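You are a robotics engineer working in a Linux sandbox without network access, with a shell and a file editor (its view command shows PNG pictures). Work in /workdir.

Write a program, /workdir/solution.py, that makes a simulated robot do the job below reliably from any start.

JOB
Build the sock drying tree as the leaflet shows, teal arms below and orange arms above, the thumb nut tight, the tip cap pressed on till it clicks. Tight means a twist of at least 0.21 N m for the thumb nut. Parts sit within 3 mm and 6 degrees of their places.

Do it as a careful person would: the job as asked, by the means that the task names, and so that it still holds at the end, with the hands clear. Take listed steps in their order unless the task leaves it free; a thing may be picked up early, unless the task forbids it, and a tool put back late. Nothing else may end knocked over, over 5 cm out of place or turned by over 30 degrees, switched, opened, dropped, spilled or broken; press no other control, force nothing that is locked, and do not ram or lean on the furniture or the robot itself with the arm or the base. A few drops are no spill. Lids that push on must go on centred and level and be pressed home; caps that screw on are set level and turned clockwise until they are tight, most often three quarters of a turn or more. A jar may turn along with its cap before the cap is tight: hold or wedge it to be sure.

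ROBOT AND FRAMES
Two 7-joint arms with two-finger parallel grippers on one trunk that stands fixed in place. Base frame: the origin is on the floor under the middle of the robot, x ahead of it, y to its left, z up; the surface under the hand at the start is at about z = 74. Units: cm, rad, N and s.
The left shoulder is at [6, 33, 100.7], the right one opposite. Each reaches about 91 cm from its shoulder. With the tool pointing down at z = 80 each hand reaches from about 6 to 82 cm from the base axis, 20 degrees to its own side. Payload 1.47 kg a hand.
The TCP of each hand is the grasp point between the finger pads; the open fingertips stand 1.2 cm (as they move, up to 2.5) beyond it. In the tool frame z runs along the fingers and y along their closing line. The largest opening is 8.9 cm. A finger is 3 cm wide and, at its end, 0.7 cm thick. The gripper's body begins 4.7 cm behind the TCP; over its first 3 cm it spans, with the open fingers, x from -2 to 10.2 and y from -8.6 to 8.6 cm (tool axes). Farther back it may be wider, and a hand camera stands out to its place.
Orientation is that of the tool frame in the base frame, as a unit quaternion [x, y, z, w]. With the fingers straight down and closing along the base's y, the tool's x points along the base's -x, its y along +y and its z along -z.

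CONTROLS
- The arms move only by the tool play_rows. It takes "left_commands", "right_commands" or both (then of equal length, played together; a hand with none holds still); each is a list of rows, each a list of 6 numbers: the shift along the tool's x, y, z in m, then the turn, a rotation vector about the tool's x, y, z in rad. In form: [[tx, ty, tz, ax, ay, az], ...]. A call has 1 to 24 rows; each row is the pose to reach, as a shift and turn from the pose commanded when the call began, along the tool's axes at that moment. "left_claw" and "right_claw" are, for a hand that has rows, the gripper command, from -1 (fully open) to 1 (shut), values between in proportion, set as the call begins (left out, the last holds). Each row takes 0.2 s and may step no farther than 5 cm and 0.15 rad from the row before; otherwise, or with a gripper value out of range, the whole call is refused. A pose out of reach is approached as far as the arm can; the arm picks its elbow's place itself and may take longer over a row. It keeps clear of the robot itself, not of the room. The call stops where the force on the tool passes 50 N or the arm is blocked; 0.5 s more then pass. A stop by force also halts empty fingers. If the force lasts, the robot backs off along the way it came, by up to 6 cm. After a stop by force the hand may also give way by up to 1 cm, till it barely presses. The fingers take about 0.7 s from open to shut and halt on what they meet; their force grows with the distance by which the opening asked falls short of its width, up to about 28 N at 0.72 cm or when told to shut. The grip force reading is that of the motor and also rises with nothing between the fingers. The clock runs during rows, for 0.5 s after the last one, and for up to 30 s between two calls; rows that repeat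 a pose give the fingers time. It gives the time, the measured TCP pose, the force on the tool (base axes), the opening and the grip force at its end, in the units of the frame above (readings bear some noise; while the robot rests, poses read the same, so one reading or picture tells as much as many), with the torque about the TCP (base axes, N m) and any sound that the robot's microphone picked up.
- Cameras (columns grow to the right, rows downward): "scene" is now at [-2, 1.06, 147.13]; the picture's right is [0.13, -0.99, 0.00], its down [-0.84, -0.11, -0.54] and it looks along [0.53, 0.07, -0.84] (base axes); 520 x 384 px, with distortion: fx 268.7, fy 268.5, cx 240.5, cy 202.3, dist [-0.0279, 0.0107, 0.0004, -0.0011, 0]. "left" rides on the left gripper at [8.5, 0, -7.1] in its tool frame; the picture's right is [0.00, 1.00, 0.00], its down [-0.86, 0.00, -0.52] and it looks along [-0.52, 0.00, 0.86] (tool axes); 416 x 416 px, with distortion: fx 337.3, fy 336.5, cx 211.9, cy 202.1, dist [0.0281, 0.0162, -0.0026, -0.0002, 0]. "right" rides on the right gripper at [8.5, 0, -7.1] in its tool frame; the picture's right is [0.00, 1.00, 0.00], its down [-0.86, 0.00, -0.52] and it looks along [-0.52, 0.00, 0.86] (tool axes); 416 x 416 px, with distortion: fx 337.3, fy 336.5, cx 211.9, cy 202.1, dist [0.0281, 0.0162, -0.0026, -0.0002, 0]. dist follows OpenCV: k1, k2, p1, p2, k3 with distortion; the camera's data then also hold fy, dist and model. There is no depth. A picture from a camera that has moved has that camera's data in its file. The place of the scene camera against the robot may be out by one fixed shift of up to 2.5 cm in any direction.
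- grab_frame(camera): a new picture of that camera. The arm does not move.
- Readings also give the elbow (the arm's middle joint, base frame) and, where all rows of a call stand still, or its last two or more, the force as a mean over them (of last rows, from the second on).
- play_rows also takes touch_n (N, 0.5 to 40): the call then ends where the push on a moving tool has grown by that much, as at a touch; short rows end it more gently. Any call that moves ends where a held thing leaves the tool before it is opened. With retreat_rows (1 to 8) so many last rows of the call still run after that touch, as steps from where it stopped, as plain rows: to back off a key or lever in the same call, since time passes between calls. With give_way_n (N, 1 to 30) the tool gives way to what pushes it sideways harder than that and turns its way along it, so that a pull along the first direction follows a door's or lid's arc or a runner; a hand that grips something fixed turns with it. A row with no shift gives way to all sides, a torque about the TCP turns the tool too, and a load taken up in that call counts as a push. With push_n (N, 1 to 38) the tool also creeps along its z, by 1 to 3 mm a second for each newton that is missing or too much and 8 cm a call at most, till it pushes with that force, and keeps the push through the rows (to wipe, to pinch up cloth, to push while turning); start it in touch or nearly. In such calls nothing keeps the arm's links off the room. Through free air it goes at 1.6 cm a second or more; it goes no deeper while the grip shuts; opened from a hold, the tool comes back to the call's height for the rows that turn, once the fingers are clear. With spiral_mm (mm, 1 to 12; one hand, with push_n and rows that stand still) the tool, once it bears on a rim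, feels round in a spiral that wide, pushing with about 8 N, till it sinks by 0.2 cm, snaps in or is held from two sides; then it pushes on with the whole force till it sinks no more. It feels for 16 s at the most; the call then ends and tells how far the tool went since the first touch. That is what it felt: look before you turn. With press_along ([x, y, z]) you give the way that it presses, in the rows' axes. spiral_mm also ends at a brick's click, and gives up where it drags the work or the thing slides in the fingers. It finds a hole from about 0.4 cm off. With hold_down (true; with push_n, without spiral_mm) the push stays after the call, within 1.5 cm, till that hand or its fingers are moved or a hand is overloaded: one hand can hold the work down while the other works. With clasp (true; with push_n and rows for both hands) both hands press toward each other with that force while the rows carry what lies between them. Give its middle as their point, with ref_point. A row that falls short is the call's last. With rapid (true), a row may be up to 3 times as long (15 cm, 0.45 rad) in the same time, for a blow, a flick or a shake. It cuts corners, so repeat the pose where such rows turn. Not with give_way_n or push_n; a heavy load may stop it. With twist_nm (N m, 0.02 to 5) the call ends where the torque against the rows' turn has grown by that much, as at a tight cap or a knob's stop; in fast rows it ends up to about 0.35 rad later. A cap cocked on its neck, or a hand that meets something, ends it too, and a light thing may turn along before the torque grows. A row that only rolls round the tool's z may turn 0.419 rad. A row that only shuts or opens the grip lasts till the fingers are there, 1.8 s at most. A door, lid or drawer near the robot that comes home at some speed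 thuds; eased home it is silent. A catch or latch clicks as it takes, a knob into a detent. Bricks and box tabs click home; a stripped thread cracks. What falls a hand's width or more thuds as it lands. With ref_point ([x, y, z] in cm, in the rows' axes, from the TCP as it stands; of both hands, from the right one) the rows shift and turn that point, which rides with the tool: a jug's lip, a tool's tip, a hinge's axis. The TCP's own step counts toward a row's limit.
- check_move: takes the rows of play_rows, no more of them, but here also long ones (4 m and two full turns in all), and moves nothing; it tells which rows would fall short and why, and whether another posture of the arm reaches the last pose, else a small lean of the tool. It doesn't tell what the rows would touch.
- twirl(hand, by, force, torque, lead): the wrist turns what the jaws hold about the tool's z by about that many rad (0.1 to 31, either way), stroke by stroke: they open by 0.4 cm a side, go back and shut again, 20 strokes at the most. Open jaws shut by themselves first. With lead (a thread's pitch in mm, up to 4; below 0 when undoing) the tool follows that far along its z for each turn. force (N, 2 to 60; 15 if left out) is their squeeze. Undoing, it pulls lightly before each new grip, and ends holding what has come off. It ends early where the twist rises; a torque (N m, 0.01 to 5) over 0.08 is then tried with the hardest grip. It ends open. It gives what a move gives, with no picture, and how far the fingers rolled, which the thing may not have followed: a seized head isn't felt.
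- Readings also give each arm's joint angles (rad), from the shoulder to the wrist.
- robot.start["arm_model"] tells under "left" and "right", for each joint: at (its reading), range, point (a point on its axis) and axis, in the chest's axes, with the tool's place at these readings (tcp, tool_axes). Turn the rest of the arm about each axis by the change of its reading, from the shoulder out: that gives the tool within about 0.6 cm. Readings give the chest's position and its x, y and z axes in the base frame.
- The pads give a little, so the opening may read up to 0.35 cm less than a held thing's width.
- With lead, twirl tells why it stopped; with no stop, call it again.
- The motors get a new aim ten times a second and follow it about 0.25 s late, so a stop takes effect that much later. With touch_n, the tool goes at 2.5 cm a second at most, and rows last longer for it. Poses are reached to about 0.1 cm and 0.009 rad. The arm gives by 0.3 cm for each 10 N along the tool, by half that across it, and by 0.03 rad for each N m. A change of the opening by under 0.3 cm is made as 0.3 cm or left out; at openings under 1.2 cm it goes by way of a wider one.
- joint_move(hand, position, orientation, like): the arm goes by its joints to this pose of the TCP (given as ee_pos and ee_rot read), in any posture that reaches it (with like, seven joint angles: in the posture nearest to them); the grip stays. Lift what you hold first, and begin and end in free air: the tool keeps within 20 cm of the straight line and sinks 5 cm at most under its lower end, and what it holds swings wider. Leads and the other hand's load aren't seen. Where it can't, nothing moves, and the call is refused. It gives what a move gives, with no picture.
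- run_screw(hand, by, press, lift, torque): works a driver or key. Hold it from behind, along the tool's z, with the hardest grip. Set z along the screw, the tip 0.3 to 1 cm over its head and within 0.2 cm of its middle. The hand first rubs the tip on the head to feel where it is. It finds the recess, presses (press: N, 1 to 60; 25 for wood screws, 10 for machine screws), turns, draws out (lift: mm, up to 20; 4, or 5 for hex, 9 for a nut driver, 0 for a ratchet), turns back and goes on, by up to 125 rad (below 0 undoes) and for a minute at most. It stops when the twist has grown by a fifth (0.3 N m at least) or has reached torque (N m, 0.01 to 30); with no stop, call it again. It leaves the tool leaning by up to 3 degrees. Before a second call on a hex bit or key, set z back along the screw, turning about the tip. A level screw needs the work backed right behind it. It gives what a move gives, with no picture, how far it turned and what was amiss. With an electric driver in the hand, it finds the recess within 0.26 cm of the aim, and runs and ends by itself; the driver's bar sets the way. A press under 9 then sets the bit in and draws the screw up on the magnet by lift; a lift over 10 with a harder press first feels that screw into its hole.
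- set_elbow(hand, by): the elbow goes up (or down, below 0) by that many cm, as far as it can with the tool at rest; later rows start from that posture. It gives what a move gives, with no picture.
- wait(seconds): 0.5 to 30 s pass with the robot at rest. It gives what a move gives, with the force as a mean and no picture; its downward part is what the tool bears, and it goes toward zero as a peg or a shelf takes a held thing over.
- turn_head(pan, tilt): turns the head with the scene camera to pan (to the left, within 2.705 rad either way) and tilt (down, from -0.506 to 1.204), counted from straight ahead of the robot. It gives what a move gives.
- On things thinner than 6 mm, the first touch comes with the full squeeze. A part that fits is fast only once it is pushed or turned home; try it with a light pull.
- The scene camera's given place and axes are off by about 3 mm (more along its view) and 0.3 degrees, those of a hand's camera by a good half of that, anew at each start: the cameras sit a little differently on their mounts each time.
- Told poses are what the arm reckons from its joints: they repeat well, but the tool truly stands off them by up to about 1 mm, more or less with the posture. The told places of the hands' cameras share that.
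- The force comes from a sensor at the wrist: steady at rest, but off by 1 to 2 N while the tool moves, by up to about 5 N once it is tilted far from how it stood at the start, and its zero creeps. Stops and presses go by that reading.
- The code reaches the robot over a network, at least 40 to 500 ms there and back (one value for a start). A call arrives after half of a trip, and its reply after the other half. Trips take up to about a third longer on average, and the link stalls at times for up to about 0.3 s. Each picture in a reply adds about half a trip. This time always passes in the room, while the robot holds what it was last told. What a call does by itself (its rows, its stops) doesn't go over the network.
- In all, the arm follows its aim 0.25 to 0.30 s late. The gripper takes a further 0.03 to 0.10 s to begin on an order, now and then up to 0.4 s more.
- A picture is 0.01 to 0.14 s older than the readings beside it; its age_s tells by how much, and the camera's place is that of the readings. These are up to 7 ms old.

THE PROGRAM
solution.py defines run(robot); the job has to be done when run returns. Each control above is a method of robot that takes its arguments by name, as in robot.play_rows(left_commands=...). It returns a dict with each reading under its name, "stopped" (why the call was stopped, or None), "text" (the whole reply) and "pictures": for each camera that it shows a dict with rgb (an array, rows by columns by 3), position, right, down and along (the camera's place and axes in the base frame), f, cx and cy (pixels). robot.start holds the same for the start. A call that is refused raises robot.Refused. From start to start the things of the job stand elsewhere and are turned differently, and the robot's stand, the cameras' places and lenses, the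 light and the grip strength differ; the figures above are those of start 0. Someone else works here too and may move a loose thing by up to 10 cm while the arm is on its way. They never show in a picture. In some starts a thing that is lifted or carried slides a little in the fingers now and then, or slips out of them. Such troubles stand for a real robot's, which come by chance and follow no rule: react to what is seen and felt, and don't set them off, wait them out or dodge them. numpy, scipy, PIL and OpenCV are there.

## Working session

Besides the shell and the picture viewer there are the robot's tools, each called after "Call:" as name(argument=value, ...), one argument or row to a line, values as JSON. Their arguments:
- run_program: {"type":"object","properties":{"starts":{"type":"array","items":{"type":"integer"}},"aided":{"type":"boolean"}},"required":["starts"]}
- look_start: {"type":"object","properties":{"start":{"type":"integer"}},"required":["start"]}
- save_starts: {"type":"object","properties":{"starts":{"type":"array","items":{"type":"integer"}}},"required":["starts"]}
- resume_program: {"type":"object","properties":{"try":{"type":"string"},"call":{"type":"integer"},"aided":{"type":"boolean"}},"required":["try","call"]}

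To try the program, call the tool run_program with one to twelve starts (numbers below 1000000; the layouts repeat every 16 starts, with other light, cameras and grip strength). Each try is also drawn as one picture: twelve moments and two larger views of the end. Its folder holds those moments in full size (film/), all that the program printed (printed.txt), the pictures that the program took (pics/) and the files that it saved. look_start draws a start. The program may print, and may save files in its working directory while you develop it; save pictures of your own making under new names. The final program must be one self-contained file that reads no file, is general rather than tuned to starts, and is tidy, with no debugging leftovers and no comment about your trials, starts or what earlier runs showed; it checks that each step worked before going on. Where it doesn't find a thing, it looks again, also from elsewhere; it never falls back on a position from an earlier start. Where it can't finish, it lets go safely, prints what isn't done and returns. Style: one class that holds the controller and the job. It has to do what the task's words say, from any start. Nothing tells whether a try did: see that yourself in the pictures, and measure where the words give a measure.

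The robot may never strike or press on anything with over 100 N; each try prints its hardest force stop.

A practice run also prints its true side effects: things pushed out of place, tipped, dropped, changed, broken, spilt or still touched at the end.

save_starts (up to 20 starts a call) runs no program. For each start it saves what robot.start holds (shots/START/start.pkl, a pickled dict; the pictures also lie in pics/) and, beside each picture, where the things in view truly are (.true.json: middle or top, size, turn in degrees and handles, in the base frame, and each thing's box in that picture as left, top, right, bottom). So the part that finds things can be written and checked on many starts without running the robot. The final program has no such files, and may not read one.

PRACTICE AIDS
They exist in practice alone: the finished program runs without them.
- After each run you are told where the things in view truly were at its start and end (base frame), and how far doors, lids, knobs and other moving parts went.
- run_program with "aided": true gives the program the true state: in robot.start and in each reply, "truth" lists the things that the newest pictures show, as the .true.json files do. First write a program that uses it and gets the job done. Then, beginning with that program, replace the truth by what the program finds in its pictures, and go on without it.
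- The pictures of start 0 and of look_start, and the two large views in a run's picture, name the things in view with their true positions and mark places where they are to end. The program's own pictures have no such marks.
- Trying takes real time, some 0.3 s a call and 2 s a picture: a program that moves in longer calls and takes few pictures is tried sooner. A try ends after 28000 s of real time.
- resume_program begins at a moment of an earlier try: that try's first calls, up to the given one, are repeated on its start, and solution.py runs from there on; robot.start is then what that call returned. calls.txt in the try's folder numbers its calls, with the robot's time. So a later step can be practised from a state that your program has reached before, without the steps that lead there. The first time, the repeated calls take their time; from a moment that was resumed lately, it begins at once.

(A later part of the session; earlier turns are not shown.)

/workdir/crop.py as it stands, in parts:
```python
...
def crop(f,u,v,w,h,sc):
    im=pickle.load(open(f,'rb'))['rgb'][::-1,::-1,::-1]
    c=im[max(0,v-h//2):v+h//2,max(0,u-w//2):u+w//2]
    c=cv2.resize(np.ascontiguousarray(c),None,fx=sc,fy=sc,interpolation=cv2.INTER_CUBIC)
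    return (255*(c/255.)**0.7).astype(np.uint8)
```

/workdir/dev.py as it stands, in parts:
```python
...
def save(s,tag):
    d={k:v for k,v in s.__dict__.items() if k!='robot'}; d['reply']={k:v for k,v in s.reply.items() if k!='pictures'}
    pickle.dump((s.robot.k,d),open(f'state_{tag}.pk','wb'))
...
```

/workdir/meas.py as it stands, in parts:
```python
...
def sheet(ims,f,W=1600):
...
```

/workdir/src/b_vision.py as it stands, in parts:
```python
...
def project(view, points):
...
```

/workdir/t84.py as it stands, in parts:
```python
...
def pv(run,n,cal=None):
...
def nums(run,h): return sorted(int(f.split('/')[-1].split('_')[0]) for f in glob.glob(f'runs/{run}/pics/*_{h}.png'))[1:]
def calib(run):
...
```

```bash
cd /workdir; cat t84.py; cat t90.py; cat data.py; ls runs/055_start138/pics | sed 's/_/ /' | grep png | sort -n | awk '{printf "%s%s ", $1, substr($2,1,1)}'
```

```text
from data import *
def pv(run,n,cal=None):
    f=glob.glob(f'runs/{run}/pics/{n:03d}_*.png')[0]; p=json.load(open(f[:-3]+'json')); p['rgb']=cv2.imread(f)[...,::-1]
    h=f[:-4].split('_')[-1]; v=make_view(p); v.hand=h; v.rgb=p['rgb']; v.n=n
    p0=pickle.load(open('shots/0/start.pkl','rb'))
    mount=inverse(pose(p0[h+'_ee_pos'],Rotation.from_quat(p0[h+'_ee_rot']).as_matrix()))@make_view(p0['pictures'][h]).told
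    v.tool=v.told@inverse(mount)
    v.fingers=placed([block(np.subtract(low, 0.08), np.add(high, 0.08)) for low, high in finger_boxes(WIDEST)], v.tool)
    if cal: v.frame=v.told@cal[h][0]; sort_colours(v,cal[h][1])
    return v
def nums(run,h): return sorted(int(f.split('/')[-1].split('_')[0]) for f in glob.glob(f'runs/{run}/pics/*_{h}.png'))[1:]
def calib(run):
    cal={}
    for h in SIDE:
        views=[pv(run,n) for n in nums(run,h)[:6]]
        guess=fit(views,STAND,pose(find_foot(views[0])),[1, 1, 0.005, 0.1, 0.1, 0.1], (24, 16, 10, 6)).pose
        r=fit(views, STAND, guess, [0.3, 0.3, 0.07, 0.1, 0.1, 0.1], (8, 6, 4, 3, 2, 1.5, 1.5), mount_spread=(0.2, 0.23))
        for v in views: v.frame=v.told@r.mount
        cal[h]=(r.mount,tray_white(views,r.pose)); cal['stand']=pose(r.pose[:3,3])
    return cal
if __name__=='__main__':
    ims=[]
    for run,ns in (('051_start119',(763,767,770)),('051_start112',(880,884,887))):
        cal=calib(run); st=cal['stand']; print(st[:3,3],cal['left'][1],cal['right'][1])
        sh=SHAPES['thumb nut']; vs=[]
        for n in ns:
            vs.append(pv(run,n,cal))
            scr=[s for nm,k in (('long spacer',0),('teal hub',1),('lock disc',6),('short spacer',7),('orange hub',8),('lock disc',13),('thumb nut',14)) for s in placed(SHAPES[nm].solids,st@pose(Z*(LEVELS[k]+SHAPES[nm].height/2)))]
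            r=fit(vs[-1:],STAND,st,[0.15, 0.15, 0.03, 0.01, 0.01, 0.01], (9, 6, 4, 3, 2, 1.5),scr); print('stand',r.match,r.count,r.pose[:3,3])
            if r.match>.6: st=pose([*r.pose[:2,3],st[2,3]])
            seat=st@pose(Z*(LEVELS[14]+.7))
            r=best_fit(vs,sh,[pose(Z*u)@seat for u in np.arange(0,3.4,.3)],[0.06, 0.06, 0.3, 2, 2, 3],placed(STAND.solids,st)[1:]+scr[:-1])
            print(n,r.match,r.count,coverage(vs,[evidence(v,'black',[]) for v in vs],sh,r.pose),step_between(seat,r.pose))
            v=vs[-1]; ims.append(overlay(v,[(sh,r.pose)],sc=3))
            v2=Record(**v.__dict__); v2.rgb=np.repeat(v.masks['black'][...,None]*200,3,2).astype(np.uint8); ims.append(overlay(v2,[(sh,r.pose)],sc=2))
    sheet(ims)
from t84 import *
import sys
run=sys.argv[1]; cal=calib(run); st=cal['stand']; print(st[:3,3])
ns=sorted(nums(run,'left')+nums(run,'right')); out=[]
scr=[s for nm,k in (('long spacer',0),('teal hub',1),('lock disc',6),('short spacer',7),('orange hub',8),('lock disc',13),('thumb nut',14)) for s in placed(SHAPES[nm].solids,st@pose(Z*(LEVELS[k]+SHAPES[nm].height/2)))]
sh=SHAPES['teal arm']
for n in ns[-int(sys.argv[2]):]:
    v=pv(run,n,cal)
    r=fit([v],STAND,st,[0.2, 0.2, 0.03, 0.01, 0.01, 0.01], (9, 6, 4, 3, 2, 1.5),scr); res=[]
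    if r.match>.55 and r.count>80:
        for k in range(4):
            seat=r.pose@pose(Z*LEVELS[2])@SHAPES['teal hub'].sockets[k]@pose(-Z*.8)
            q=best_fit([v],sh,[seat@spin(Z,a) for a in (0,3,-3)],[0.2,0.2,0.03,1,.5,3])
            if q.match>.65 and q.count>60: res.append(step_between(seat,q.pose)[5]*57.3)
        out.append(f'{n}:{(r.pose[:2,3]-st[:2,3]).round(1)}{np.median(res) if res else 99:.0f}')
    else: out.append(str(n))
print(' '.join(out))
from core import *
import pickle,glob,json
np.set_printoptions(suppress=True,precision=2,linewidth=220)
def loadview(f):
    p=pickle.load(open(f,'rb')); v=make_view(p); v.frame=p['frame']; v.hand=p['hand']; v.fingers=p["fingers"]; v.load=[]; v.tool=p['tool']; v.truth=p['truth']; v.name=f; v.rgb=p['rgb']; v.saved=p
    return v
def survey(n):
    d=sorted(glob.glob(f'runs/*_start{n}'))[0]; cal=pickle.load(open(d+'/cal.pk','rb'))
    vs=[loadview(f) for f in sorted(glob.glob(d+'/*.pkl'))]
    for v in vs:
        if v.hand: v.frame=v.told@cal['err'][v.hand]
    return vs,cal,json.load(open(f'shots/{n%16}/pics/000_scene.true.json'))['things']
def sheet(ims,f='v/a.png',W=1600):
    rows=[];cur=[];w=0
    for i in ims:
        if w+i.shape[1]>W and cur: rows.append(cur);cur=[];w=0
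        cur.append(i);w+=i.shape[1]
    rows.append(cur); out=[]
    for r in rows:
        H=max(i.shape[0] for i in r); out.append(np.hstack([np.pad(i,((0,H-i.shape[0]),(0,0),(0,0))) for i in r]))
    W=max(a.shape[1] for a in out)
    cv2.imwrite(f,np.vstack([np.pad(a,((0,0),(0,W-a.shape[1]),(0,0))) for a in out]))
def overlay(view,items,sc=3,pad=15,crop=True,gamma=.75):
    px=[expected_edges(view,s,t,()).pixels for s,t in items]; allp=np.vstack(px) if px else np.zeros((0,2))
    H,W=view.image.shape[:2]
    if crop and len(allp): lo=np.clip(allp.min(0)-pad,0,[W,H]).astype(int);hi=np.clip(allp.max(0)+pad,0,[W,H]).astype(int)
    else: lo=np.array([0,0]);hi=np.array([W,H])
    im=(255*(view.rgb[lo[1]:hi[1],lo[0]:hi[0],::-1]/255)**gamma).astype(np.uint8)
    im=cv2.resize(im,None,fx=sc,fy=sc,interpolation=cv2.INTER_CUBIC)
    for q in allp:
        c=(q-lo+0.5)*sc-0.5; cv2.circle(im,(int(c[0]*16),int(c[1]*16)),10,(0,0,255),-1,cv2.LINE_AA,4)
    return np.ascontiguousarray(im[::-1,::-1]) if view.hand else im
000l 000r 000s 011s 014l 018l 021l 025l 028l 033l 037l 040l 044l 047l 055r 058r 062r 065r 069r 072r 076r 080r 083r 087r 095l 098l 105l 112l 122l 126l 129l 134l 141l 150l 158r 161r 167r 175r 185r 188r 199l 204l 209l 215l 225l 228l 234l 243r 247l 254l 257l 260l 269r 278l 280r 288r 294l 303r 309r 325r 333r 339l 342l 347l 357r 359l 367l 370l 373l 378r 381r 385r 393r 401r 404r 407r 412r 419r 427r 430r 434r 438r 445r 453r 465r 468r 473r 485l 489r 496r 504r 508r 516l 526r 531l 539l 545r 548r 552r 563l 567r 575r 579r 583r 589r 598l 601r 609r 616r 619r 633l 636l 639l 642l 647l 653l 660l 663l 669l 679r 682r 695l 700l 705l 709l 720r 724r 737l 740l 750r 753r 766l 769l 783r 786r 798l 801l 813r 816r 829l 832l 842r 845r 858l 862l 867l 870l 879r 891l 894l 
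```

```bash
cd /workdir && python3 -c "
from PIL import Image
im=Image.open('runs/055_start158/film.png'); print(im.size)
a=im.crop((150,660,490,900)).resize((1020,720),Image.LANCZOS)
b=Image.open('start0/pics/000_scene.png'); print(b.size)
b=b.crop((90,80,400,300)).resize((1014,720),Image.LANCZOS)
s=Image.new('RGB',(2040,720)); s.paste(a,(0,0)); s.paste(b,(1020,0)); s.save('v/b.png')"
```

```text
(1280, 1000)
(520, 384)
```

View /workdir/v/b.png

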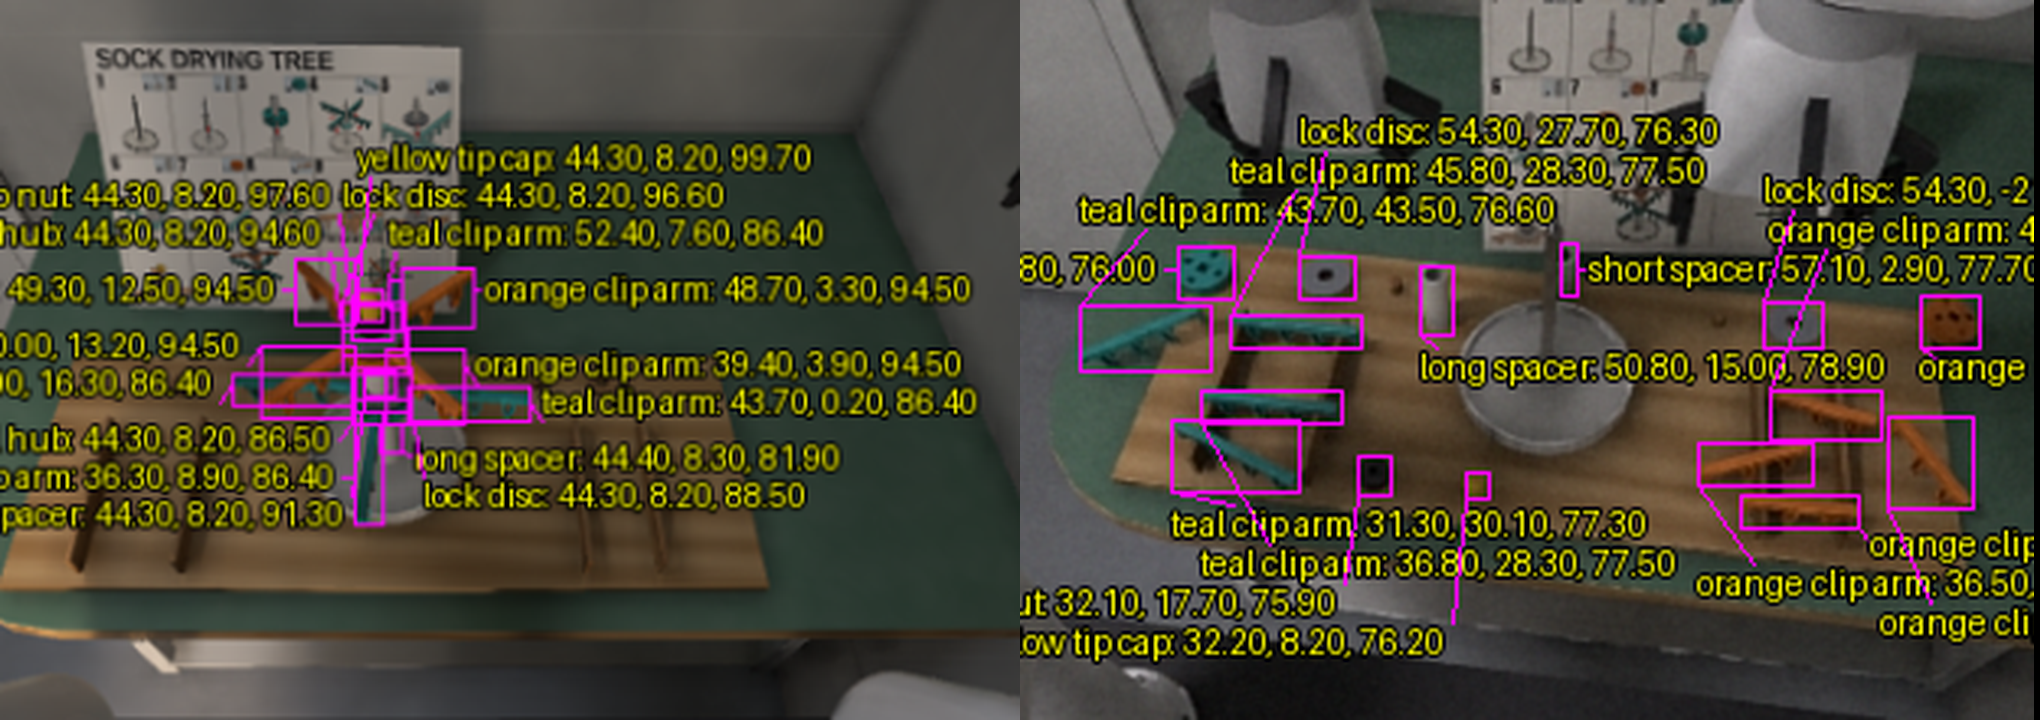

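```bash
cd /workdir && (python3 t90.py 055_start158 45 & python3 t90.py 055_start140 70; wait)
```

```text
[44.82  8.32 75.19]
617 620 624 635:[-0.2 -0. ]-0 638:[-0.  0.]-0 645:[-0. -0.]-0 649:[0. 0.]-0 652:[-0.  0.]-0 667:[-0.1  0. ]0 670:[-0.1  0.1]-0 682:[-0.1  0.1]0 685:[-0.1  0.1]0 696:[-0.1  0. ]0 699:[-0.1  0.1]-0 712:[-0.1  0. ]-1 715:[-0.1  0.1]-0 726:[-0.1  0.1]-1 729:[-0.1  0.1]-0 735 739:[ 0.1 -0.3]99 743 749 757:[-0. -0.]99 763:[-0.2  0. ]-7 766:[-0.2  0. ]99 770 784:[-0.1 -0.1]2 787:[-0.2  0. ]-2 791 795:[-0.2  0. ]2 799 807 853:[-0.4 -0. ]-3 857:[-0.4  0.1]-3 860:[-0.4  0.1]-3 880:[-0.5  0. ]-5 883 889 892 897 903:[-0.5  0. ]-4 912:[-0.5  0. ]-4 916:[-0.5  0.1]-4 920:[-0.5  0.1]-4 932:[-0.5  0. ]-5
[44.79  8.16 75.26]
596:[ 0.  -0.1]-0 602 605 614 622 625 629 640 643 647 650 654 663 664 667 685:[ 0. -0.]3 689:[ 0. -0.]99 697:[-0. -0.]99 700:[ 0.  -0.1]0 703:[ 0.  -0.1]-0 716:[ 0.1 -0.1]0 719:[ 0.  -0.1]-0 722 725 729 735 742:[ 0.  -0.1]99 758:[-0.1 -0.2]99 761 767 774:[ 0.  -0.1]-0 820:[ 0.  -0.1]-0 823:[ 0.  -0.1]-0 828:[ 0.  -0.1]-0 842:[ 0.  -0.1]-0 845:[ 0.  -0.1]-0 876:[ 0.1 -0.1]-0 879:[ 0.1 -0.1]-0 895:[ 0.1 -0.1]-0 898:[ 0.1 -0.1]-0 910:[ 0.1 -0.1]-0 913:[ 0.1 -0.1]-0 926:[ 0.1 -0.1]-0 929:[ 0.1 -0.1]-0 940:[ 0.1 -0.1]-0 943:[ 0.1 -0.1]-0 954:[ 0.1 -0.1]-0 957:[ 0.1 -0.1]-0 972:[ 0.1 -0.1]-0 975:[ 0.1 -0.1]-0 1003:[ 0.3 -0. ]-2 1006:[0.3 0. ]-2 1021:[ 0.3 -0. ]-2 1024:[0.2 0. ]-2 1035:[ 0.3 -0. ]-2 1039:[ 0.3 -0. ]-2 1051:[ 0.3 -0. ]-2 1054:[ 0.3 -0. ]-2 1068:[ 0.3 -0. ]-2 1071:[0.3 0. ]-3 1094:[0.2 0. ]-2 1098:[ 0.3 -0. ]-3 1104 1107 1111 1117:[ 0.3 -0. ]-2 1126:[ 0.3 -0. ]-3 1130:[0.3 0. ]-2 1134:[0.3 0. ]-3 1146:[0.2 0. ]-3
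```

```bash
cd /workdir && cat > t95.py <<'E'
from t84 import *
run='055_start138'; cal=calib(run); st=cal['stand']; print(st[:3,3],cal['left'][1],cal['right'][1])
ims=[]
for n in sorted(nums(run,'left')+nums(run,'right')):
    if 90<n<690: continue
    v=pv(run,n,cal)
    p=project(v,np.array([[22.9,0,75.4]]))
    p=p[0] if isinstance(p,tuple) else p
    p=np.ravel(p)[:2]
    if 0<p[0]<416 and 0<p[1]<416:
        d=np.linalg.norm(v.frame[:3,3]-[22.9,0,75.4]); x,y=p.astype(int)+40
        a=np.pad(v.rgb[...,::-1],((40,40),(40,40),(0,0)))[y-40:y+40,x-40:x+40]; m=np.pad(v.masks['black'],40)[y-40:y+40,x-40:x+40]
        a=(255*(a/255)**.6).astype(np.uint8)
        im=cv2.resize(np.hstack([a,np.repeat(m[...,None]*200,3,2).astype(np.uint8)]),None,fx=2,fy=2); cv2.putText(im,f'{n} {d:.0f}',(2,14),0,.5,(0,255,255),1); ims.append(im)
sheet(ims); print(len(ims))
E
python3 t95.py; cat src/b_vision.py
```

```text
[39.81  3.26 75.18] [121.68 123.25 120.64] [96.59 92.45 87.9 ]
40


# ------------------------------------------------------------------ vision

def make_view(picture):
    axes = np.array([picture[key] for key in ("right", "down", "along")], float).T
    told = pose(picture["position"], Rotation.from_matrix(axes).as_matrix())
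    return Record(told=told, frame=told, focus=np.array([picture["f"], picture.get("fy", picture["f"])]),
                  centre=np.array([picture["cx"], picture["cy"]]), bend=np.array(picture.get("dist", np.zeros(5)), float),
                  image=cv2.GaussianBlur(np.asarray(picture["rgb"], np.float32), (0, 0), 0.6), fingers=[], load=[], hand=None)


def project(view, points):
    q = apply(inverse(view.frame), points)
    depth = np.maximum(q[..., 2], 0.5)
    x, y = q[..., 0] / depth, q[..., 1] / depth
    k1, k2, p1, p2, k3 = view.bend
    r2 = np.minimum(x * x + y * y, 2.0)
    gain = 1 + r2 * (k1 + r2 * (k2 + r2 * k3))
    bent = [x * gain + 2 * p1 * x * y + p2 * (r2 + 2 * x * x), y * gain + 2 * p2 * x * y + p1 * (r2 + 2 * y * y)]
    return np.stack(bent, -1) * view.focus + view.centre


def inside(view, pixels, border=0):
    return ((pixels > border) & (pixels < np.array(view.image.shape[1::-1]) - 1 - border)).all(-1)


def sample(image, pixels):
    pixels = pixels.astype(np.float32)
    return cv2.remap(image, pixels[..., 0], pixels[..., 1], cv2.INTER_CUBIC, borderMode=cv2.BORDER_REPLICATE)


def contour(shape, eye):
    """The shape's edges and limbs that the eye sees: points, tangents, outward normals, and which are outline."""
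    p, tangent, a, b, bevel = np.split(shape.edges, [3, 6, 9, 12], axis=1)
    sight = unit(eye - p)
    facing_a, facing_b = (a * sight).sum(1), (b * sight).sum(1)
    outline = facing_a * facing_b < 0
    normal = unit(np.cross(tangent, sight))
    normal *= np.where((normal * np.where(outline[:, None], a + b, b)).sum(1) < 0, -1, 1)[:, None]
    p = p + bevel * np.where(outline[:, None], normal, unit(a + b))
    keep = outline | ((facing_a > 0.1) & (facing_b > 0.1) & (bevel[:, 0] == 0))
    keep &= np.abs((tangent * sight).sum(1)) < 0.93
    keep[keep] = ~hidden((p + 0.06 * unit(a + b))[keep], eye, shape.solids)
    pieces = [[column[keep] for column in (p, tangent, normal, outline)]]
    r, z, nr, nz = shape.profile.T
    cosine = (r * nr + (z - eye[2]) * nz) / (nr * max(math.hypot(eye[0], eye[1]), 1e-6))
    ok = np.abs(cosine) < 1
    for sign in (-1, 1):
        angle = math.atan2(eye[1], eye[0]) + sign * np.arccos(cosine[ok])
        out = np.stack([np.cos(angle), np.sin(angle), 0 * angle], 1)
        q, m = out * r[ok, None] + Z * z[ok, None], out * nr[ok, None] + Z * nz[ok, None]
        pieces.append([q, unit(np.cross(m, eye - q)), m, np.ones(len(q), bool)])
    return [np.concatenate(column) for column in zip(*pieces)]


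def expected_edges(view, shape, t, screens):
    """Where the picture should show the edges of the shape at pose t."""
    eye = view.frame[:3, 3]
    p, tangent, out, outline = contour(shape, apply(inverse(t), eye))
    pixels = project(view, apply(t, p))
    along = unit(project(view, apply(t, p + 0.01 * tangent)) - pixels)
    normal = along[:, ::-1] * [1, -1]
    normal *= np.sign(((project(view, apply(t, p + 0.01 * out)) - pixels) * normal).sum(1))[:, None]
    ok = inside(view, pixels, 4)
    ok[ok] = ~hidden(apply(t, p[ok]), eye, [*view.fingers, *view.load, *screens])
    return Record(points=p[ok], pixels=pixels[ok], along=along[ok], normal=normal[ok], outline=outline[ok])


def find_edges(view, shape, t, reach, screens):
    """Adds to the expected edges how far off, in pixels, the picture's edges lie, and how clear they are."""
    e = expected_edges(view, shape, t, screens)
    e.offset = e.weight = np.zeros(0)
    if len(e.points):
        s = np.arange(-reach - 1, reach + 1.1, 0.5)
        line = e.pixels[:, None] + s[None, :, None] * e.normal[:, None]
        profile = sum(sample(view.image, line + k * e.along[:, None]) for k in (-1, 0, 1)) / 3
        slope = np.linalg.norm(profile[:, 2:] - profile[:, :-2], axis=2)
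        peaks = (slope[:, 1:-1] >= slope[:, 2:]) & (slope[:, 1:-1] > slope[:, :-2])
        score = peaks * slope[:, 1:-1] * np.exp(-(s[2:-2] / reach) ** 2)
        k, rows = score.argmax(1) + 1, np.arange(len(score))
        before, top, after = slope[rows, k - 1], slope[rows, k], slope[rows, k + 1]
        e.weight = np.clip((top - 2) / 8, 0, 1) * (score.max(1) > 0)
        e.offset = np.where(e.weight > 0, s[k + 1] + 0.25 * (before - after) / np.minimum(before - 2 * top + after, -1e-9), 0)
    return e


def fit(views, shape, guess, spread, reaches=(6, 4, 3, 2, 1.5), screens=(), mount_spread=(1e-6, 1e-6), about=None):
    """Fits the shape's edges to the views.

    spread tells how far the guess may be off (cm, degrees), along and about its own axes or those of the pose about.
    mount_spread tells the same of the views' camera on its mount, which is then fitted too.
    """
    spread = np.concatenate([spread[:3], np.radians(spread[3:]), [mount_spread[0]] * 3, [math.radians(mount_spread[1])] * 3,
                             [0.025] * 3 * len(views)])
    about = guess if about is None else about
    x, frames, local = np.zeros(len(spread)), [v.frame for v in views], np.linalg.solve(about, guess)
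    for reach in reaches:
        axes = about @ step_pose(x[:6])
        t = axes @ local
        rows, found = [], []
        for k, (view, frame) in enumerate(zip(views, frames)):
            shift = slice(12 + 3 * k, 15 + 3 * k)
            view.frame = pose(x[shift]) @ frame @ step_pose(x[6:12])
            e = find_edges(view, shape, t, reach, screens)
            world = apply(t, e.points)
            slope = np.stack([((project(view, world + 0.01 * axis) - e.pixels) * e.normal).sum(1) / 0.01 for axis in (X, Y, Z)], 1)
            own, seen = slope @ axes[:3, :3], slope @ view.frame[:3, :3]
            row = np.zeros((len(world), len(x)))
            row[:, :12] = np.hstack([own, np.cross(apply(local, e.points), own), -seen,
                                     -np.cross(apply(inverse(view.frame), world), seen)])
            row[:, shift] = -slope
            e.tolerance = np.maximum(0.7, 0.03 * view.focus[0] / np.linalg.norm(world - view.frame[:3, 3], axis=1))
            rows.append(row)
            found.append(e)
            view.frame = frame
        jacobian = np.vstack(rows)
        offset, weight, tolerance, outline = (np.concatenate([getattr(e, key) for e in found]) for key in ("offset", "weight", "tolerance", "outline"))
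        change = np.zeros(len(x))
        for scale in (reach / 1.5, reach / 3, reach / 5, reach / 5):
            trust = weight / (1 + ((offset - jacobian @ change) / scale) ** 2) / max(0.6, reach / 3) ** 2
            normal = jacobian.T @ (jacobian * trust[:, None]) + np.diag(spread ** -2)
            change = np.linalg.solve(normal, jacobian.T @ (trust * offset) - x / spread ** 2)
        x += change
    agree = (weight > 0.15) & (np.abs(offset - jacobian @ change) < tolerance)
    return Record(pose=about @ step_pose(x[:6]) @ local, mount=step_pose(x[6:12]), error=np.sqrt(np.diag(np.linalg.inv(normal))[:6]),
                  count=len(agree), match=agree.sum() / max(len(agree), 1), outline_match=agree[outline].sum() / max(outline.sum(), 1))


def best_fit(views, shape, guesses, spread, screens=(), about=None):
    """The best of the fits that start from the few most promising guesses."""
    def promise(t):
        edges = [find_edges(view, shape, t, 5, screens) for view in views]
        return sum((e.weight / (1 + (e.offset / 2.5) ** 2)).sum() for e in edges) / (10 + sum(len(e.weight) for e in edges))

    starts = [guesses[0], *sorted(guesses[1:], key=promise)[-4:]]
    results = [fit(views, shape, t, spread, (8, 6, 4, 3, 2, 1.5), screens, about=about) for t in starts]
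    return max(results, key=lambda result: result.match + 0.04 * (result is results[0]))


def find_foot(view):
    """The rough place of the foot, a grey disc on the wooden board, or None."""
    xs, ys = np.arange(15, 80, 0.5), np.arange(-45, 45, 0.5)
    grid = np.stack([*np.meshgrid(xs, ys, indexing="ij"), np.full((len(xs), len(ys)), BOARD_TOP + 1.5)], -1)
    pixels = project(view, grid)
    paleness = view.image.min(-1)
    white = np.median(view.image[paleness >= np.percentile(paleness, 96)], 0)
    colour, shown = np.log((sample(view.image, pixels).clip(0) + 5) / (white + 5)), inside(view, pixels)
    grey = (1.6 - 4 * np.ptp(colour, axis=-1)).clip(0, 1) * shown
    wood = (4 * (colour[..., 0] - colour[..., 2]) - 1).clip(0, 1) * shown
    radius = np.hypot(*np.mgrid[-13:13.1:0.5, -13:13.1:0.5])
    disc, around = radius < 8, (radius > 9) & (radius < 12.5)
    score = cv2.filter2D(grey, -1, disc / disc.sum()) * cv2.filter2D(wood, -1, around / around.sum())
    best = np.unravel_index(score.argmax(), score.shape)
    return np.array([*grid[best][:2], BOARD_TOP]) if score[best] > 0.3 else None


# Each tint is a stretch in the plane of log(red / green) and log(blue / green).
TINTS = {"teal": ((-1.4, 0.0), (-0.36, 0.03)), "table": ((-0.33, -0.14), (-0.2, -0.2)), "neutral": ((-0.05, 0.08), (0.05, -0.07)),
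         "wood": ((0.05, -0.3), (0.34, -0.5)), "orange": ((0.52, -0.5), (0.7, -1.2)), "yellow": ((0.18, -0.8), (0.27, -1.4))}
CUBE = np.array(list(itertools.product((-1, 1), repeat=3)))
CAN = np.array([[math.cos(a), math.sin(a), z] for a in np.arange(20) * math.pi / 10 for z in (-1, 1)])


def sort_colours(view, white):
    """Gives the view a mask for each colour."""
    colour = np.log((cv2.GaussianBlur(view.image, (0, 0), 0.6) + 1) / (white + 1)).astype(np.float32)
    tint, light = colour[..., [0, 2]] - colour[..., 1:2], colour.mean(-1)
    distances = []
    for a, b in np.array(list(TINTS.values()), np.float32):
        along = (((tint - a) @ (b - a)) / ((b - a) @ (b - a))).clip(0, 1)
        distances.append(((tint - a - along[..., None] * (b - a)) ** 2).sum(-1))
    nearest = np.argmin(distances, 0)
    view.masks = {name: nearest == k for k, name in enumerate(TINTS)}
    red, blue, glare = tint[..., 0], tint[..., 1], light > -0.6
    view.masks["orange"] |= glare & (red > 0.22) & (red + blue > 0.11)
    view.masks["teal"] |= glare & (red < -0.17) & (blue > 0.2 * red)
    neutral = view.masks["neutral"]
    view.masks.update(white=neutral & (light > -1.1), grey=neutral & (light > -1.5), black=neutral & (light < -0.55))


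def silhouette(view, solids, grow=0.0):
    mask = np.zeros(view.image.shape[:2], np.uint8)
    for s in solids:
        pixels = project(view, apply(s.frame, (CAN if s.round else CUBE) * (s.half + grow)))
        cv2.fillConvexPoly(mask, cv2.convexHull(np.round(pixels * 8).astype(np.int32)), 1, shift=3)
    return mask > 0


def evidence(view, colour, screens):
    """An image that is 1 where the colour shows, -1 where another does, and 0 where known things stand."""
    return np.where(view.masks[colour], 1, -1).astype(np.int8) * ~silhouette(view, [*view.fingers, *view.load, *screens], 0.15)


def votes(views, images, points):
    """The sum of the evidence for each point, and the number of views that see it."""
    total, count = np.zeros((2, *points.shape[:-1]), np.float32)
    for view, image in zip(views, images):
        pixels = project(view, points)
        ok = inside(view, pixels)
        column, row = np.round(pixels[ok]).astype(int).T
        total[ok] += image[row, column]
        count[ok] += image[row, column] != 0
    return total, count


def coverage(views, images, shape, t):
    """How much of the shape's outline is filled with its colour, how much is seen (cm2), and how much colour lies around."""
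    filled = seen = spilt = around = 1e-6
    for view, image in zip(views, images):
        area = (np.linalg.norm(t[:3, 3] - view.frame[:3, 3]) / view.focus[0]) ** 2
        solids = placed(shape.solids, t)
        body, whole = silhouette(view, solids[:2], -0.06), silhouette(view, solids, 0.15)
        rim, clips = image[silhouette(view, solids[:2], 0.6) & ~whole], image[whole & ~body]
        filled += area * ((image[body] > 0).sum() + 0.25 * (clips > 0).sum())
        seen += area * ((image[body] != 0).sum() + 0.1 * (clips != 0).sum())
        spilt, around = spilt + area * (rim > 0).sum(), around + area * (rim != 0).sum()
    return filled / seen, seen, spilt / around


def floor_plan(views, images, low, high, floor):
    """Seen from above between two corners: the places, and how surely the colour stands on the floor at each."""
    xs, ys, zs = np.arange(low[0], high[0], 0.4), np.arange(low[1], high[1], 0.4), floor + np.arange(0.5, 5.6, 0.6)
    grid = np.stack(np.meshgrid(xs, ys, zs, indexing="ij"), -1).astype(np.float32)
    total, count = votes(views, images, grid)
    return grid[:, :, 0, :2], (total / (count + 0.6)).max(2).clip(0)


def footprints(places, plan, length, width, count):
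    """The likeliest middles and headings of a bar in the plan, or of a disc if it has no length."""
    reach = round((max(length, width) / 2 + 1.2) / 0.4)
    u, v = np.mgrid[-reach:reach + 1, -reach:reach + 1] * 0.4
    headings, scores = np.arange(0, 180, 5 if length else 180), []
    for a in np.radians(headings):
        along, across = np.abs(u * math.cos(a) + v * math.sin(a)), np.abs(v * math.cos(a) - u * math.sin(a))
        outside = np.maximum(along - length / 2, across - width / 2) if length else np.hypot(u, v) - width / 2
        body, rim = (0.5 - outside / 0.4).clip(0, 1), (outside > 0.4) & (outside < 1.2)
        scores.append(cv2.filter2D(plan, -1, body / body.sum() - 0.8 * rim / rim.sum(), borderType=cv2.BORDER_CONSTANT))
    best, heading, found = np.max(scores, 0), headings[np.argmax(scores, 0)], []
    while len(found) < count and best.max() > 0.15:
        cell = np.unravel_index(best.argmax(), best.shape)
        found.append((places[cell], heading[cell]))
        best[np.linalg.norm(places - places[cell], axis=2) < 2.0] = 0
    return found


def look_alikes(shape, t):
    """Poses in which the shape has much the same outline as at pose t."""
    if shape.kind == "arm":
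        middle = pose([shape.length / 2 - 0.38, 0, 0.4])
        return [t @ middle @ spin(Z, a) @ spin(X, b) @ inverse(middle) for a in (0, 180) for b in (0, 90, 180, 270)]
    if shape.kind == "hub":
        return [t @ spin(Z, a) for a in range(0, 90, 15)]
    if shape.kind == "cap":
        turns = [(0, 0), (0, 180), *((a, 90) for a in range(0, 360, 30))]
        return [t] + [pose(apply(t, -Z * low), turn(Z, a) @ turn(X, b)) @ pose(Z * low) for a, b in turns for low in (0, 0.17, 0.34)]
    return [t]


def resting_poses(shape, floor, places, plan):
    """For each likely place in the plan, the poses in which the shape may rest there."""
    if shape.kind == "arm":
        ways = look_alikes(shape, pose([0.38 - shape.length / 2, 0, -0.4]))
        for place, heading in footprints(places, plan, shape.length, 1.1, 3):
            yield [pose([*place, z], turn(Z, heading) @ turn(Y, pitch)) @ way
                   for z in floor + np.arange(0.5, 5.6, 0.4) for pitch in range(-42, 43, 7) for way in ways]
        return
    leans = [np.eye(3)] + [turn(turn(Z, a) @ X, lean) for lean in (14, 25, 37) for a in range(0, 360, 45)]
    for place, _ in footprints(places, plan, 0, shape.width, 3):
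        yield [pose([*place, floor + z + shape.height / 2], lean) for z in (0, 0.7, 1.2, 2.0, 2.8)
               for lean in (leans if shape.height < 2 else leans[:1])]
    if shape.height > 1:
        for place, heading in footprints(places, plan, shape.height, shape.width, 2):
            yield [pose([*place, floor + z + shape.width / 2], turn(Z, heading) @ turn(Y, 90)) for z in (0, 1.2, 2.4)]


def likelihood(views, images, shape, t, ground):
    """Near 1 if the shape at pose t matches its colour in the views and rests on the ground."""
    filled, seen, spilt = coverage(views, images, shape, t)
    gap = clearance(moved(shape.balls, t), ground)
    sunk, afloat, overturned = np.clip(-gap - 0.3, 0, 0.8), np.clip(gap - 0.3, 0, 0.5), t[2, 2] < -0.7
    return (filled - spilt) * min(1, seen / 2) - 0.5 * sunk - 0.3 * afloat - 0.08 * overturned


def peg_shows(view, shape, t, screens):
    """Above 0 if the view shows the bar's own tint where an arm at pose t has its peg, below 0 if it shows the background."""
    eye = view.frame[:3, 3]
    facing = unit(apply(inverse(t @ shape.solids[0].frame), eye))[1]
    side, screens = np.sign(facing), [*view.fingers, *view.load, *screens, *placed(shape.solids[:1], t)]

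    def tints(xs, y, zs, more=()):
        points = apply(t, list(itertools.product(xs, [side * y], zs)))
        pixels = project(view, points)
        return unit(sample(view.image, pixels[None])[0] + 3)[inside(view, pixels, 2) & ~hidden(points, eye, [*screens, *more])]

    flank = tints(np.linspace(0, shape.length - 0.8, 40), 0.5, [0.3])
    peg = tints([-0.2, 0, 0.2], 0.2, np.linspace(-0.3, -1.2, 7))
    around = tints(np.linspace(-1.1, 0.8, 9), 0.2, np.linspace(-0.3, -2.3, 9), placed([block([-0.55, -0.55, -1.6], [0.55, 0.55, 0])], t))
    if abs(facing) < 0.25 or min(len(flank), len(around)) < 6:
        return 0.0
    contrast = np.median(flank, 0) - np.median(around, 0)
    strength = contrast @ contrast + 1e-9
    alike = ((peg - np.median(around, 0)) @ contrast / strength).clip(0, 1)
    return (alike - 0.4).sum() / (len(peg) + 3) * strength / (strength + 0.0025)


def hole_shows(view, t):
    """Above 0 if the view shows a dark spot where a cap at pose t has its hole, below 0 if it shows one elsewhere on it."""
    eye, light = apply(inverse(t), view.frame[:3, 3]), view.image[..., 0]
    size = math.ceil(1.2 * view.focus[0] / np.linalg.norm(eye))
    dark = light < 0.72 * cv2.morphologyEx(light, cv2.MORPH_CLOSE, cv2.getStructuringElement(cv2.MORPH_ELLIPSE, (size, size)))
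    dark &= silhouette(view, placed([drum(0.7, -1.05, 0.7)], t))
    hole = silhouette(view, placed([drum(0.5, -1.1, -1.0)], t)) & (eye[2] < -1)
    return ((dark & hole).sum() - (dark & ~hole).sum()) / size ** 2


def best_views(views, images, points, count=5):
    """The few views that show the points best, from different sides."""
    total = [votes([view], [image], points)[1].mean() for view, image in zip(views, images)]
    lines = np.array([view.frame[:3, 3] - points.mean(0) for view in views])
    worth, chosen = np.array(total) / np.linalg.norm(lines, axis=1), []
    while len(chosen) < count and worth.max() > 0:
        chosen.append(worth.argmax())
        worth = worth * np.linalg.norm(unit(lines) - unit(lines[chosen[-1]]), axis=1).clip(0, 0.6)
    return [views[k] for k in chosen], [images[k] for k in chosen]


def search(views, shape, low, high, floor, screens, ground):
    """The best fit of the shape between two corners and just over the floor's height, or None if nothing looks like it.

    The fit is sure if it matches well and, for an arm, shows at which end the peg is.
    """
    all_images = [evidence(view, shape.colour, screens) for view in views]
    core, found = shape.balls[shape.balls[:, 3] > 0.8 * shape.balls[:, 3].max(), :3], []

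    def judge(guess, spread, reaches):
        result = fit(near, shape, guess, spread, reaches, screens)
        result.score = likelihood(near, images, shape, result.pose, ground) + 0.5 * result.match
        result.sure = result.score > 1.1 and result.error[:3].max() < 0.13
        if shape.kind == "cap":
            result.score += 0.5 * np.mean([hole_shows(view, result.pose) for view in near])
        return result

    for guesses in resting_poses(shape, floor, *floor_plan(views, all_images, low, high, floor)):
        total, count = votes(views, all_images, np.array([apply(t, core) for t in guesses]))
        guesses = [guesses[k] for k in np.argsort(-total.sum(1) / (count.sum(1) + len(core)))[:50]]
        near, images = best_views(views, all_images, apply(guesses[0], core))
        if not near:
            continue
        guesses.sort(key=lambda t: -likelihood(near, images, shape, t, ground))
        starts = guesses[:2] + [t for t in guesses[2:] if t[2, 2] > 0.999][:1]
        rough = max((judge(t, [0.5, 0.5, 0.5, 6, 6, 6], (7, 5, 3, 2)) for t in starts), key=lambda r: r.score)
        if rough.score > 0.4:
            found += [judge(t, [0.3, 0.3, 0.3, 6, 6, 10], (4, 3, 2, 1.5)) for t in look_alikes(shape, rough.pose)]
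        if any(result.score > 1.2 for result in found):
            break
    best = max((result for result in found if result.score > 0.8), key=lambda r: r.score, default=None)
    if best is None or shape.kind != "arm":
        return best
    near, images = best_views(views, all_images, apply(best.pose, core))
    found = [judge(t @ pose(X * shift), [0.3, 0.3, 0.3, 6, 6, 10], (4, 3, 2, 1.5))
             for t in (best.pose, best.pose @ pose(X * (shape.length - 0.76), turn(Z, 180))) for shift in (0, -0.4, 0.4, -0.8, 0.8, -1.2, 1.2)]
    for result in found:
        peg = sum(peg_shows(view, shape, result.pose, screens) for view in near)
        result.score, result.sure = result.score + 0.3 * peg, result.sure and peg > 0.15
    return max(found, key=lambda r: r.score)


def settled(shape, t):
    """The pose, made level where its roll is hard to see: on a round part that lies, and on an arm that seems to lean a little or to hold its clips in the air."""
    if shape.kind in ("spacer", "cap") and abs(t[2, 2]) < 0.7:
        roll = math.degrees(math.atan2(t[2, 0], t[2, 1]))
        return t @ spin(Z, 180 * (shape.kind == "spacer" and abs(roll) > 90) - roll)
    roll, bar = math.degrees(math.atan2(t[2, 1], t[2, 2])), shape.solids[0].frame
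    if shape.kind == "arm" and (abs(roll) < 18 or 90 < abs(roll) < 105):
        return t @ bar @ spin(X, 90 * round(roll / 90) - roll) @ inverse(bar)
    return t


def find_leaflet(views, foot, screens):
    """The leaflet's pose, found by where it covers the table behind the board."""
    images = [evidence(view, "table", screens) for view in views]
    heights, widths = np.arange(2, 16, 2), np.linspace(-20, 20, 15)
    within, without = ([[0, y, -rim] for y in widths] + [[0, side * (21 + rim), z] for side in (1, -1) for z in heights] for rim in (-1, 1))
    points = apply(LEAFLET.lean, within + without)
    guesses = [pose([foot[0] + x, foot[1] + y, TABLE_TOP + 0.48], turn(Z, a))
               for x in range(17, 29) for y in range(-18, 19) for a in range(-12, 13, 3)]
    total = votes(views, images, np.array([apply(t, points) for t in guesses]))[0]
    guess = guesses[(total[:, len(within):].sum(1) - total[:, :len(within)].sum(1)).argmax()]
    return fit(views, LEAFLET, guess, [1, 1, 0.05, 0.05, 0.05, 2], (10, 6, 4, 2), screens).pose


def tray_white(views, stand):
    """The colour in which these views show the foot's grey tray."""
    points = apply(stand, [turn(Z, a) @ [5, 0, 1] for a in range(0, 360, 10)])
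    colours = [sample(view.image, pixels[None])[0][inside(view, pixels)] for view in views for pixels in [project(view, points)]]
    return np.median(np.vstack(colours), 0)
```

View /workdir/v/a.png

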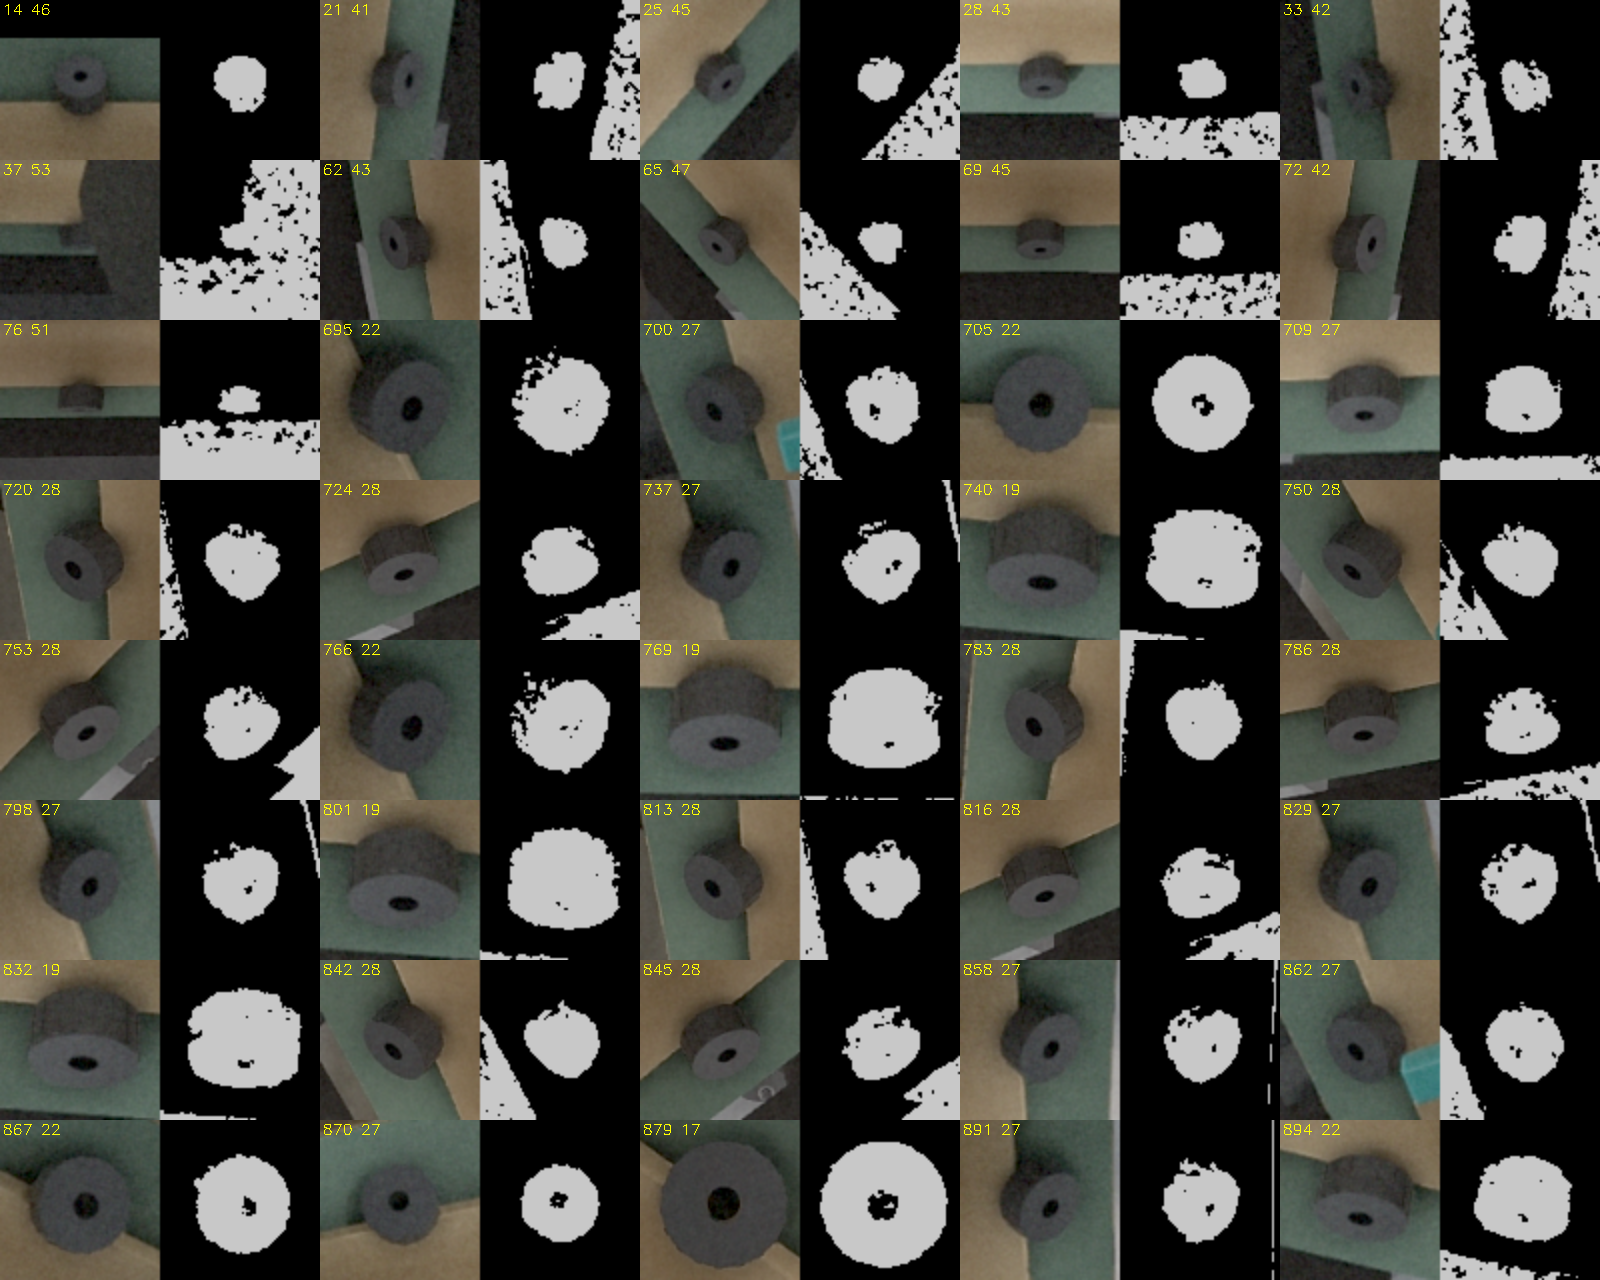

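```bash
cd /workdir && awk '/def inspect/,/def grasps|def lowest/' src/e_job.py | head -60; grep -n "    def " src/c_motion.py src/e_job.py | cut -d: -f3- | tr -d '\n' | sed 's/    def //g; s/self, //g'
```

```text
    def inspect(self, part, again=True):
        """Looks at the part from close by and from several sides; gives the views if it is still about there."""
        expected, middle, views = part.pose, self.middle(part), []
        for swing in (self.random.uniform(-30, 30) if part.misses else 0, self.random.uniform(140, 170)):
            self.add_close_views(views, part.shape, expected, swing)
            found = views and self.locate(part, views, middle[:2], 12, max(TABLE_TOP, middle[2] - 5.5))
            if found and found.sure:
                break
            self.note("unsure", name=part.name, views=len(views), score=found and found.score)
        if not found:
            part.pose = None
            return None
        if again and np.linalg.norm(self.middle(part) - middle) > 3:
            self.note("moved", name=part.name, by=self.middle(part) - middle)
            return self.inspect(part, False)
        self.review(views)
        if self.missing():
            self.look_again()
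        return views if part.pose is not None else None

    def back_off(self, hand):
        """Draws the open hand straight back until it is well clear."""
        world, balls = self.world(hand), self.load_balls(hand)
        ways = [self.aim[hand] @ pose(-Z * back) for back in range(4, 16, 2)]
        now, *postures = self.drift(hand, ways)
        free = (t for t, q in zip(ways, postures) if clearance(moved(balls, t), world) > 1.5 and self.arm_clear(hand, [now, q], world))
        self.line(hand, next(free, ways[0]), 2.0)

    def close_on(self, hand, tool, plan):
        """Goes in to the tool pose and shuts the fingers; tells whether they hold something of the right width."""
        if not self.arm_clear(hand, self.drift(hand, straight(self.aim[hand], tool, 2.0)), stack(self.ground + self.room + self.things())):
            self.note("arm in the way", joints=self.joints(hand))
            return False
        if self.line(hand, tool, 0.5, touch_n=5):
            self.set_gap(hand, 0)
            if abs(self.gap(hand) - plan.grasp.width) < 0.3:
                return True
            self.note("wrong width", gap=self.gap(hand))
            self.set_gap(hand, plan.gap)
        self.note("close failed", error=step_between(tool, self.tool(hand)), force=self.force(hand), stop=self.reply["stopped"])
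        self.line(hand, tool @ pose(-Z * 5))
        return False

    def grab(self, part, plan, views):
        """Takes a last look at the part and shuts the hand on it; tells whether it is in the fingers."""
        hand, grasp, other = plan.hand, plan.grasp, OTHER[plan.hand]
        self.set_gap(hand, plan.gap)
        if not self.travel(hand, part.pose @ grasp.tool @ pose(-Z * 5)):
            return False
        screens, view = self.screens(part) + placed(hand_solids(self.gap(other)), self.aim[other]), self.look(hand)
        check = fit([view], part.shape, part.pose, [0.15, 0.15, 0.15, 2, 2, 2], (10, 7, 5, 3, 2), screens)
        filled, seen, _ = coverage([view], [evidence(view, part.shape.colour, screens)], part.shape, check.pose)
        if check.count > 20 and check.match < 0.4 or seen > 1 and filled < min(0.5, 1.1 - check.match):
            self.note("not there", match=check.match, count=check.count, filled=filled, seen=seen)
            return False
        part.pose = settled(part.shape, fit([view, *views], part.shape, check.pose, [0.2, 0.2, 0.2, 2, 2, 2], (4, 3, 2, 1.5), screens).pose)
        tool = part.pose @ grasp.tool
        if (hover := self.height(moved(hand_balls(grasp.width), tool))) < 0.5 * grasp.rough:
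            tool = pose(-Z * hover) @ tool
        return self.close_on(hand, tool, plan)
__init__(robot):tool(hand):joints(hand):gap(hand):force(hand):forward(hand, joints):solve(hand, goal, joints):easy_posture(hand, goal):arm_balls(hand, joints):things(*without):screens(part):world(hand, *without):load_balls(hand):sweep(hand, start, end):detours(hand, start, goal):    over(t, z, inward):routes(hand, start, posture, goal):    free(t, spare):route(hand, goal):drift(hand, path, joints=None):arm_clear(hand, postures, world):send(hand, steps, gap=None, **options):play(hand, poses, gap=None, **options):roll(hand, angle, pitch=0.0, **options):trim(hand, goal):line(hand, goal, pace=3.0, **options):shift(hand, offset, pace=3.0, **options):set_gap(hand, gap):follow(hand, path, may_relax=False):    room(t):travel(hand, goal):come_near(hand, goal):relax(hand):park(hand):look(camera):viewpoint(hand, target, distance, heading, slant, aside=8.0):fitted(self):middle(part):height(balls):seats(part):rests(part, near):on_pole(seat):entry(part, seat):descent(part, seat):lowest(tool, balls, world, travel):arm_depth(hand, travel):way_in(hand, part, grasp, seats, world):plan(part, seats, rough=False):add_close_views(views, shape, t, swing):    flaw(eye):inspect(part, again=True):back_off(hand):close_on(hand, tool, plan):grab(part, plan, views):take(part, plan):headroom(hand, part):pick(part, plan, views):holds(hand):let_go(hand, seat):side_view(hand):check_grip(hand, side=None):held_way(hand, seats):put_down(hand):effort(hand, tool, world):meeting(giver, part):hand_over(giver):set_aside(part, views):fetch(part, views):
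```

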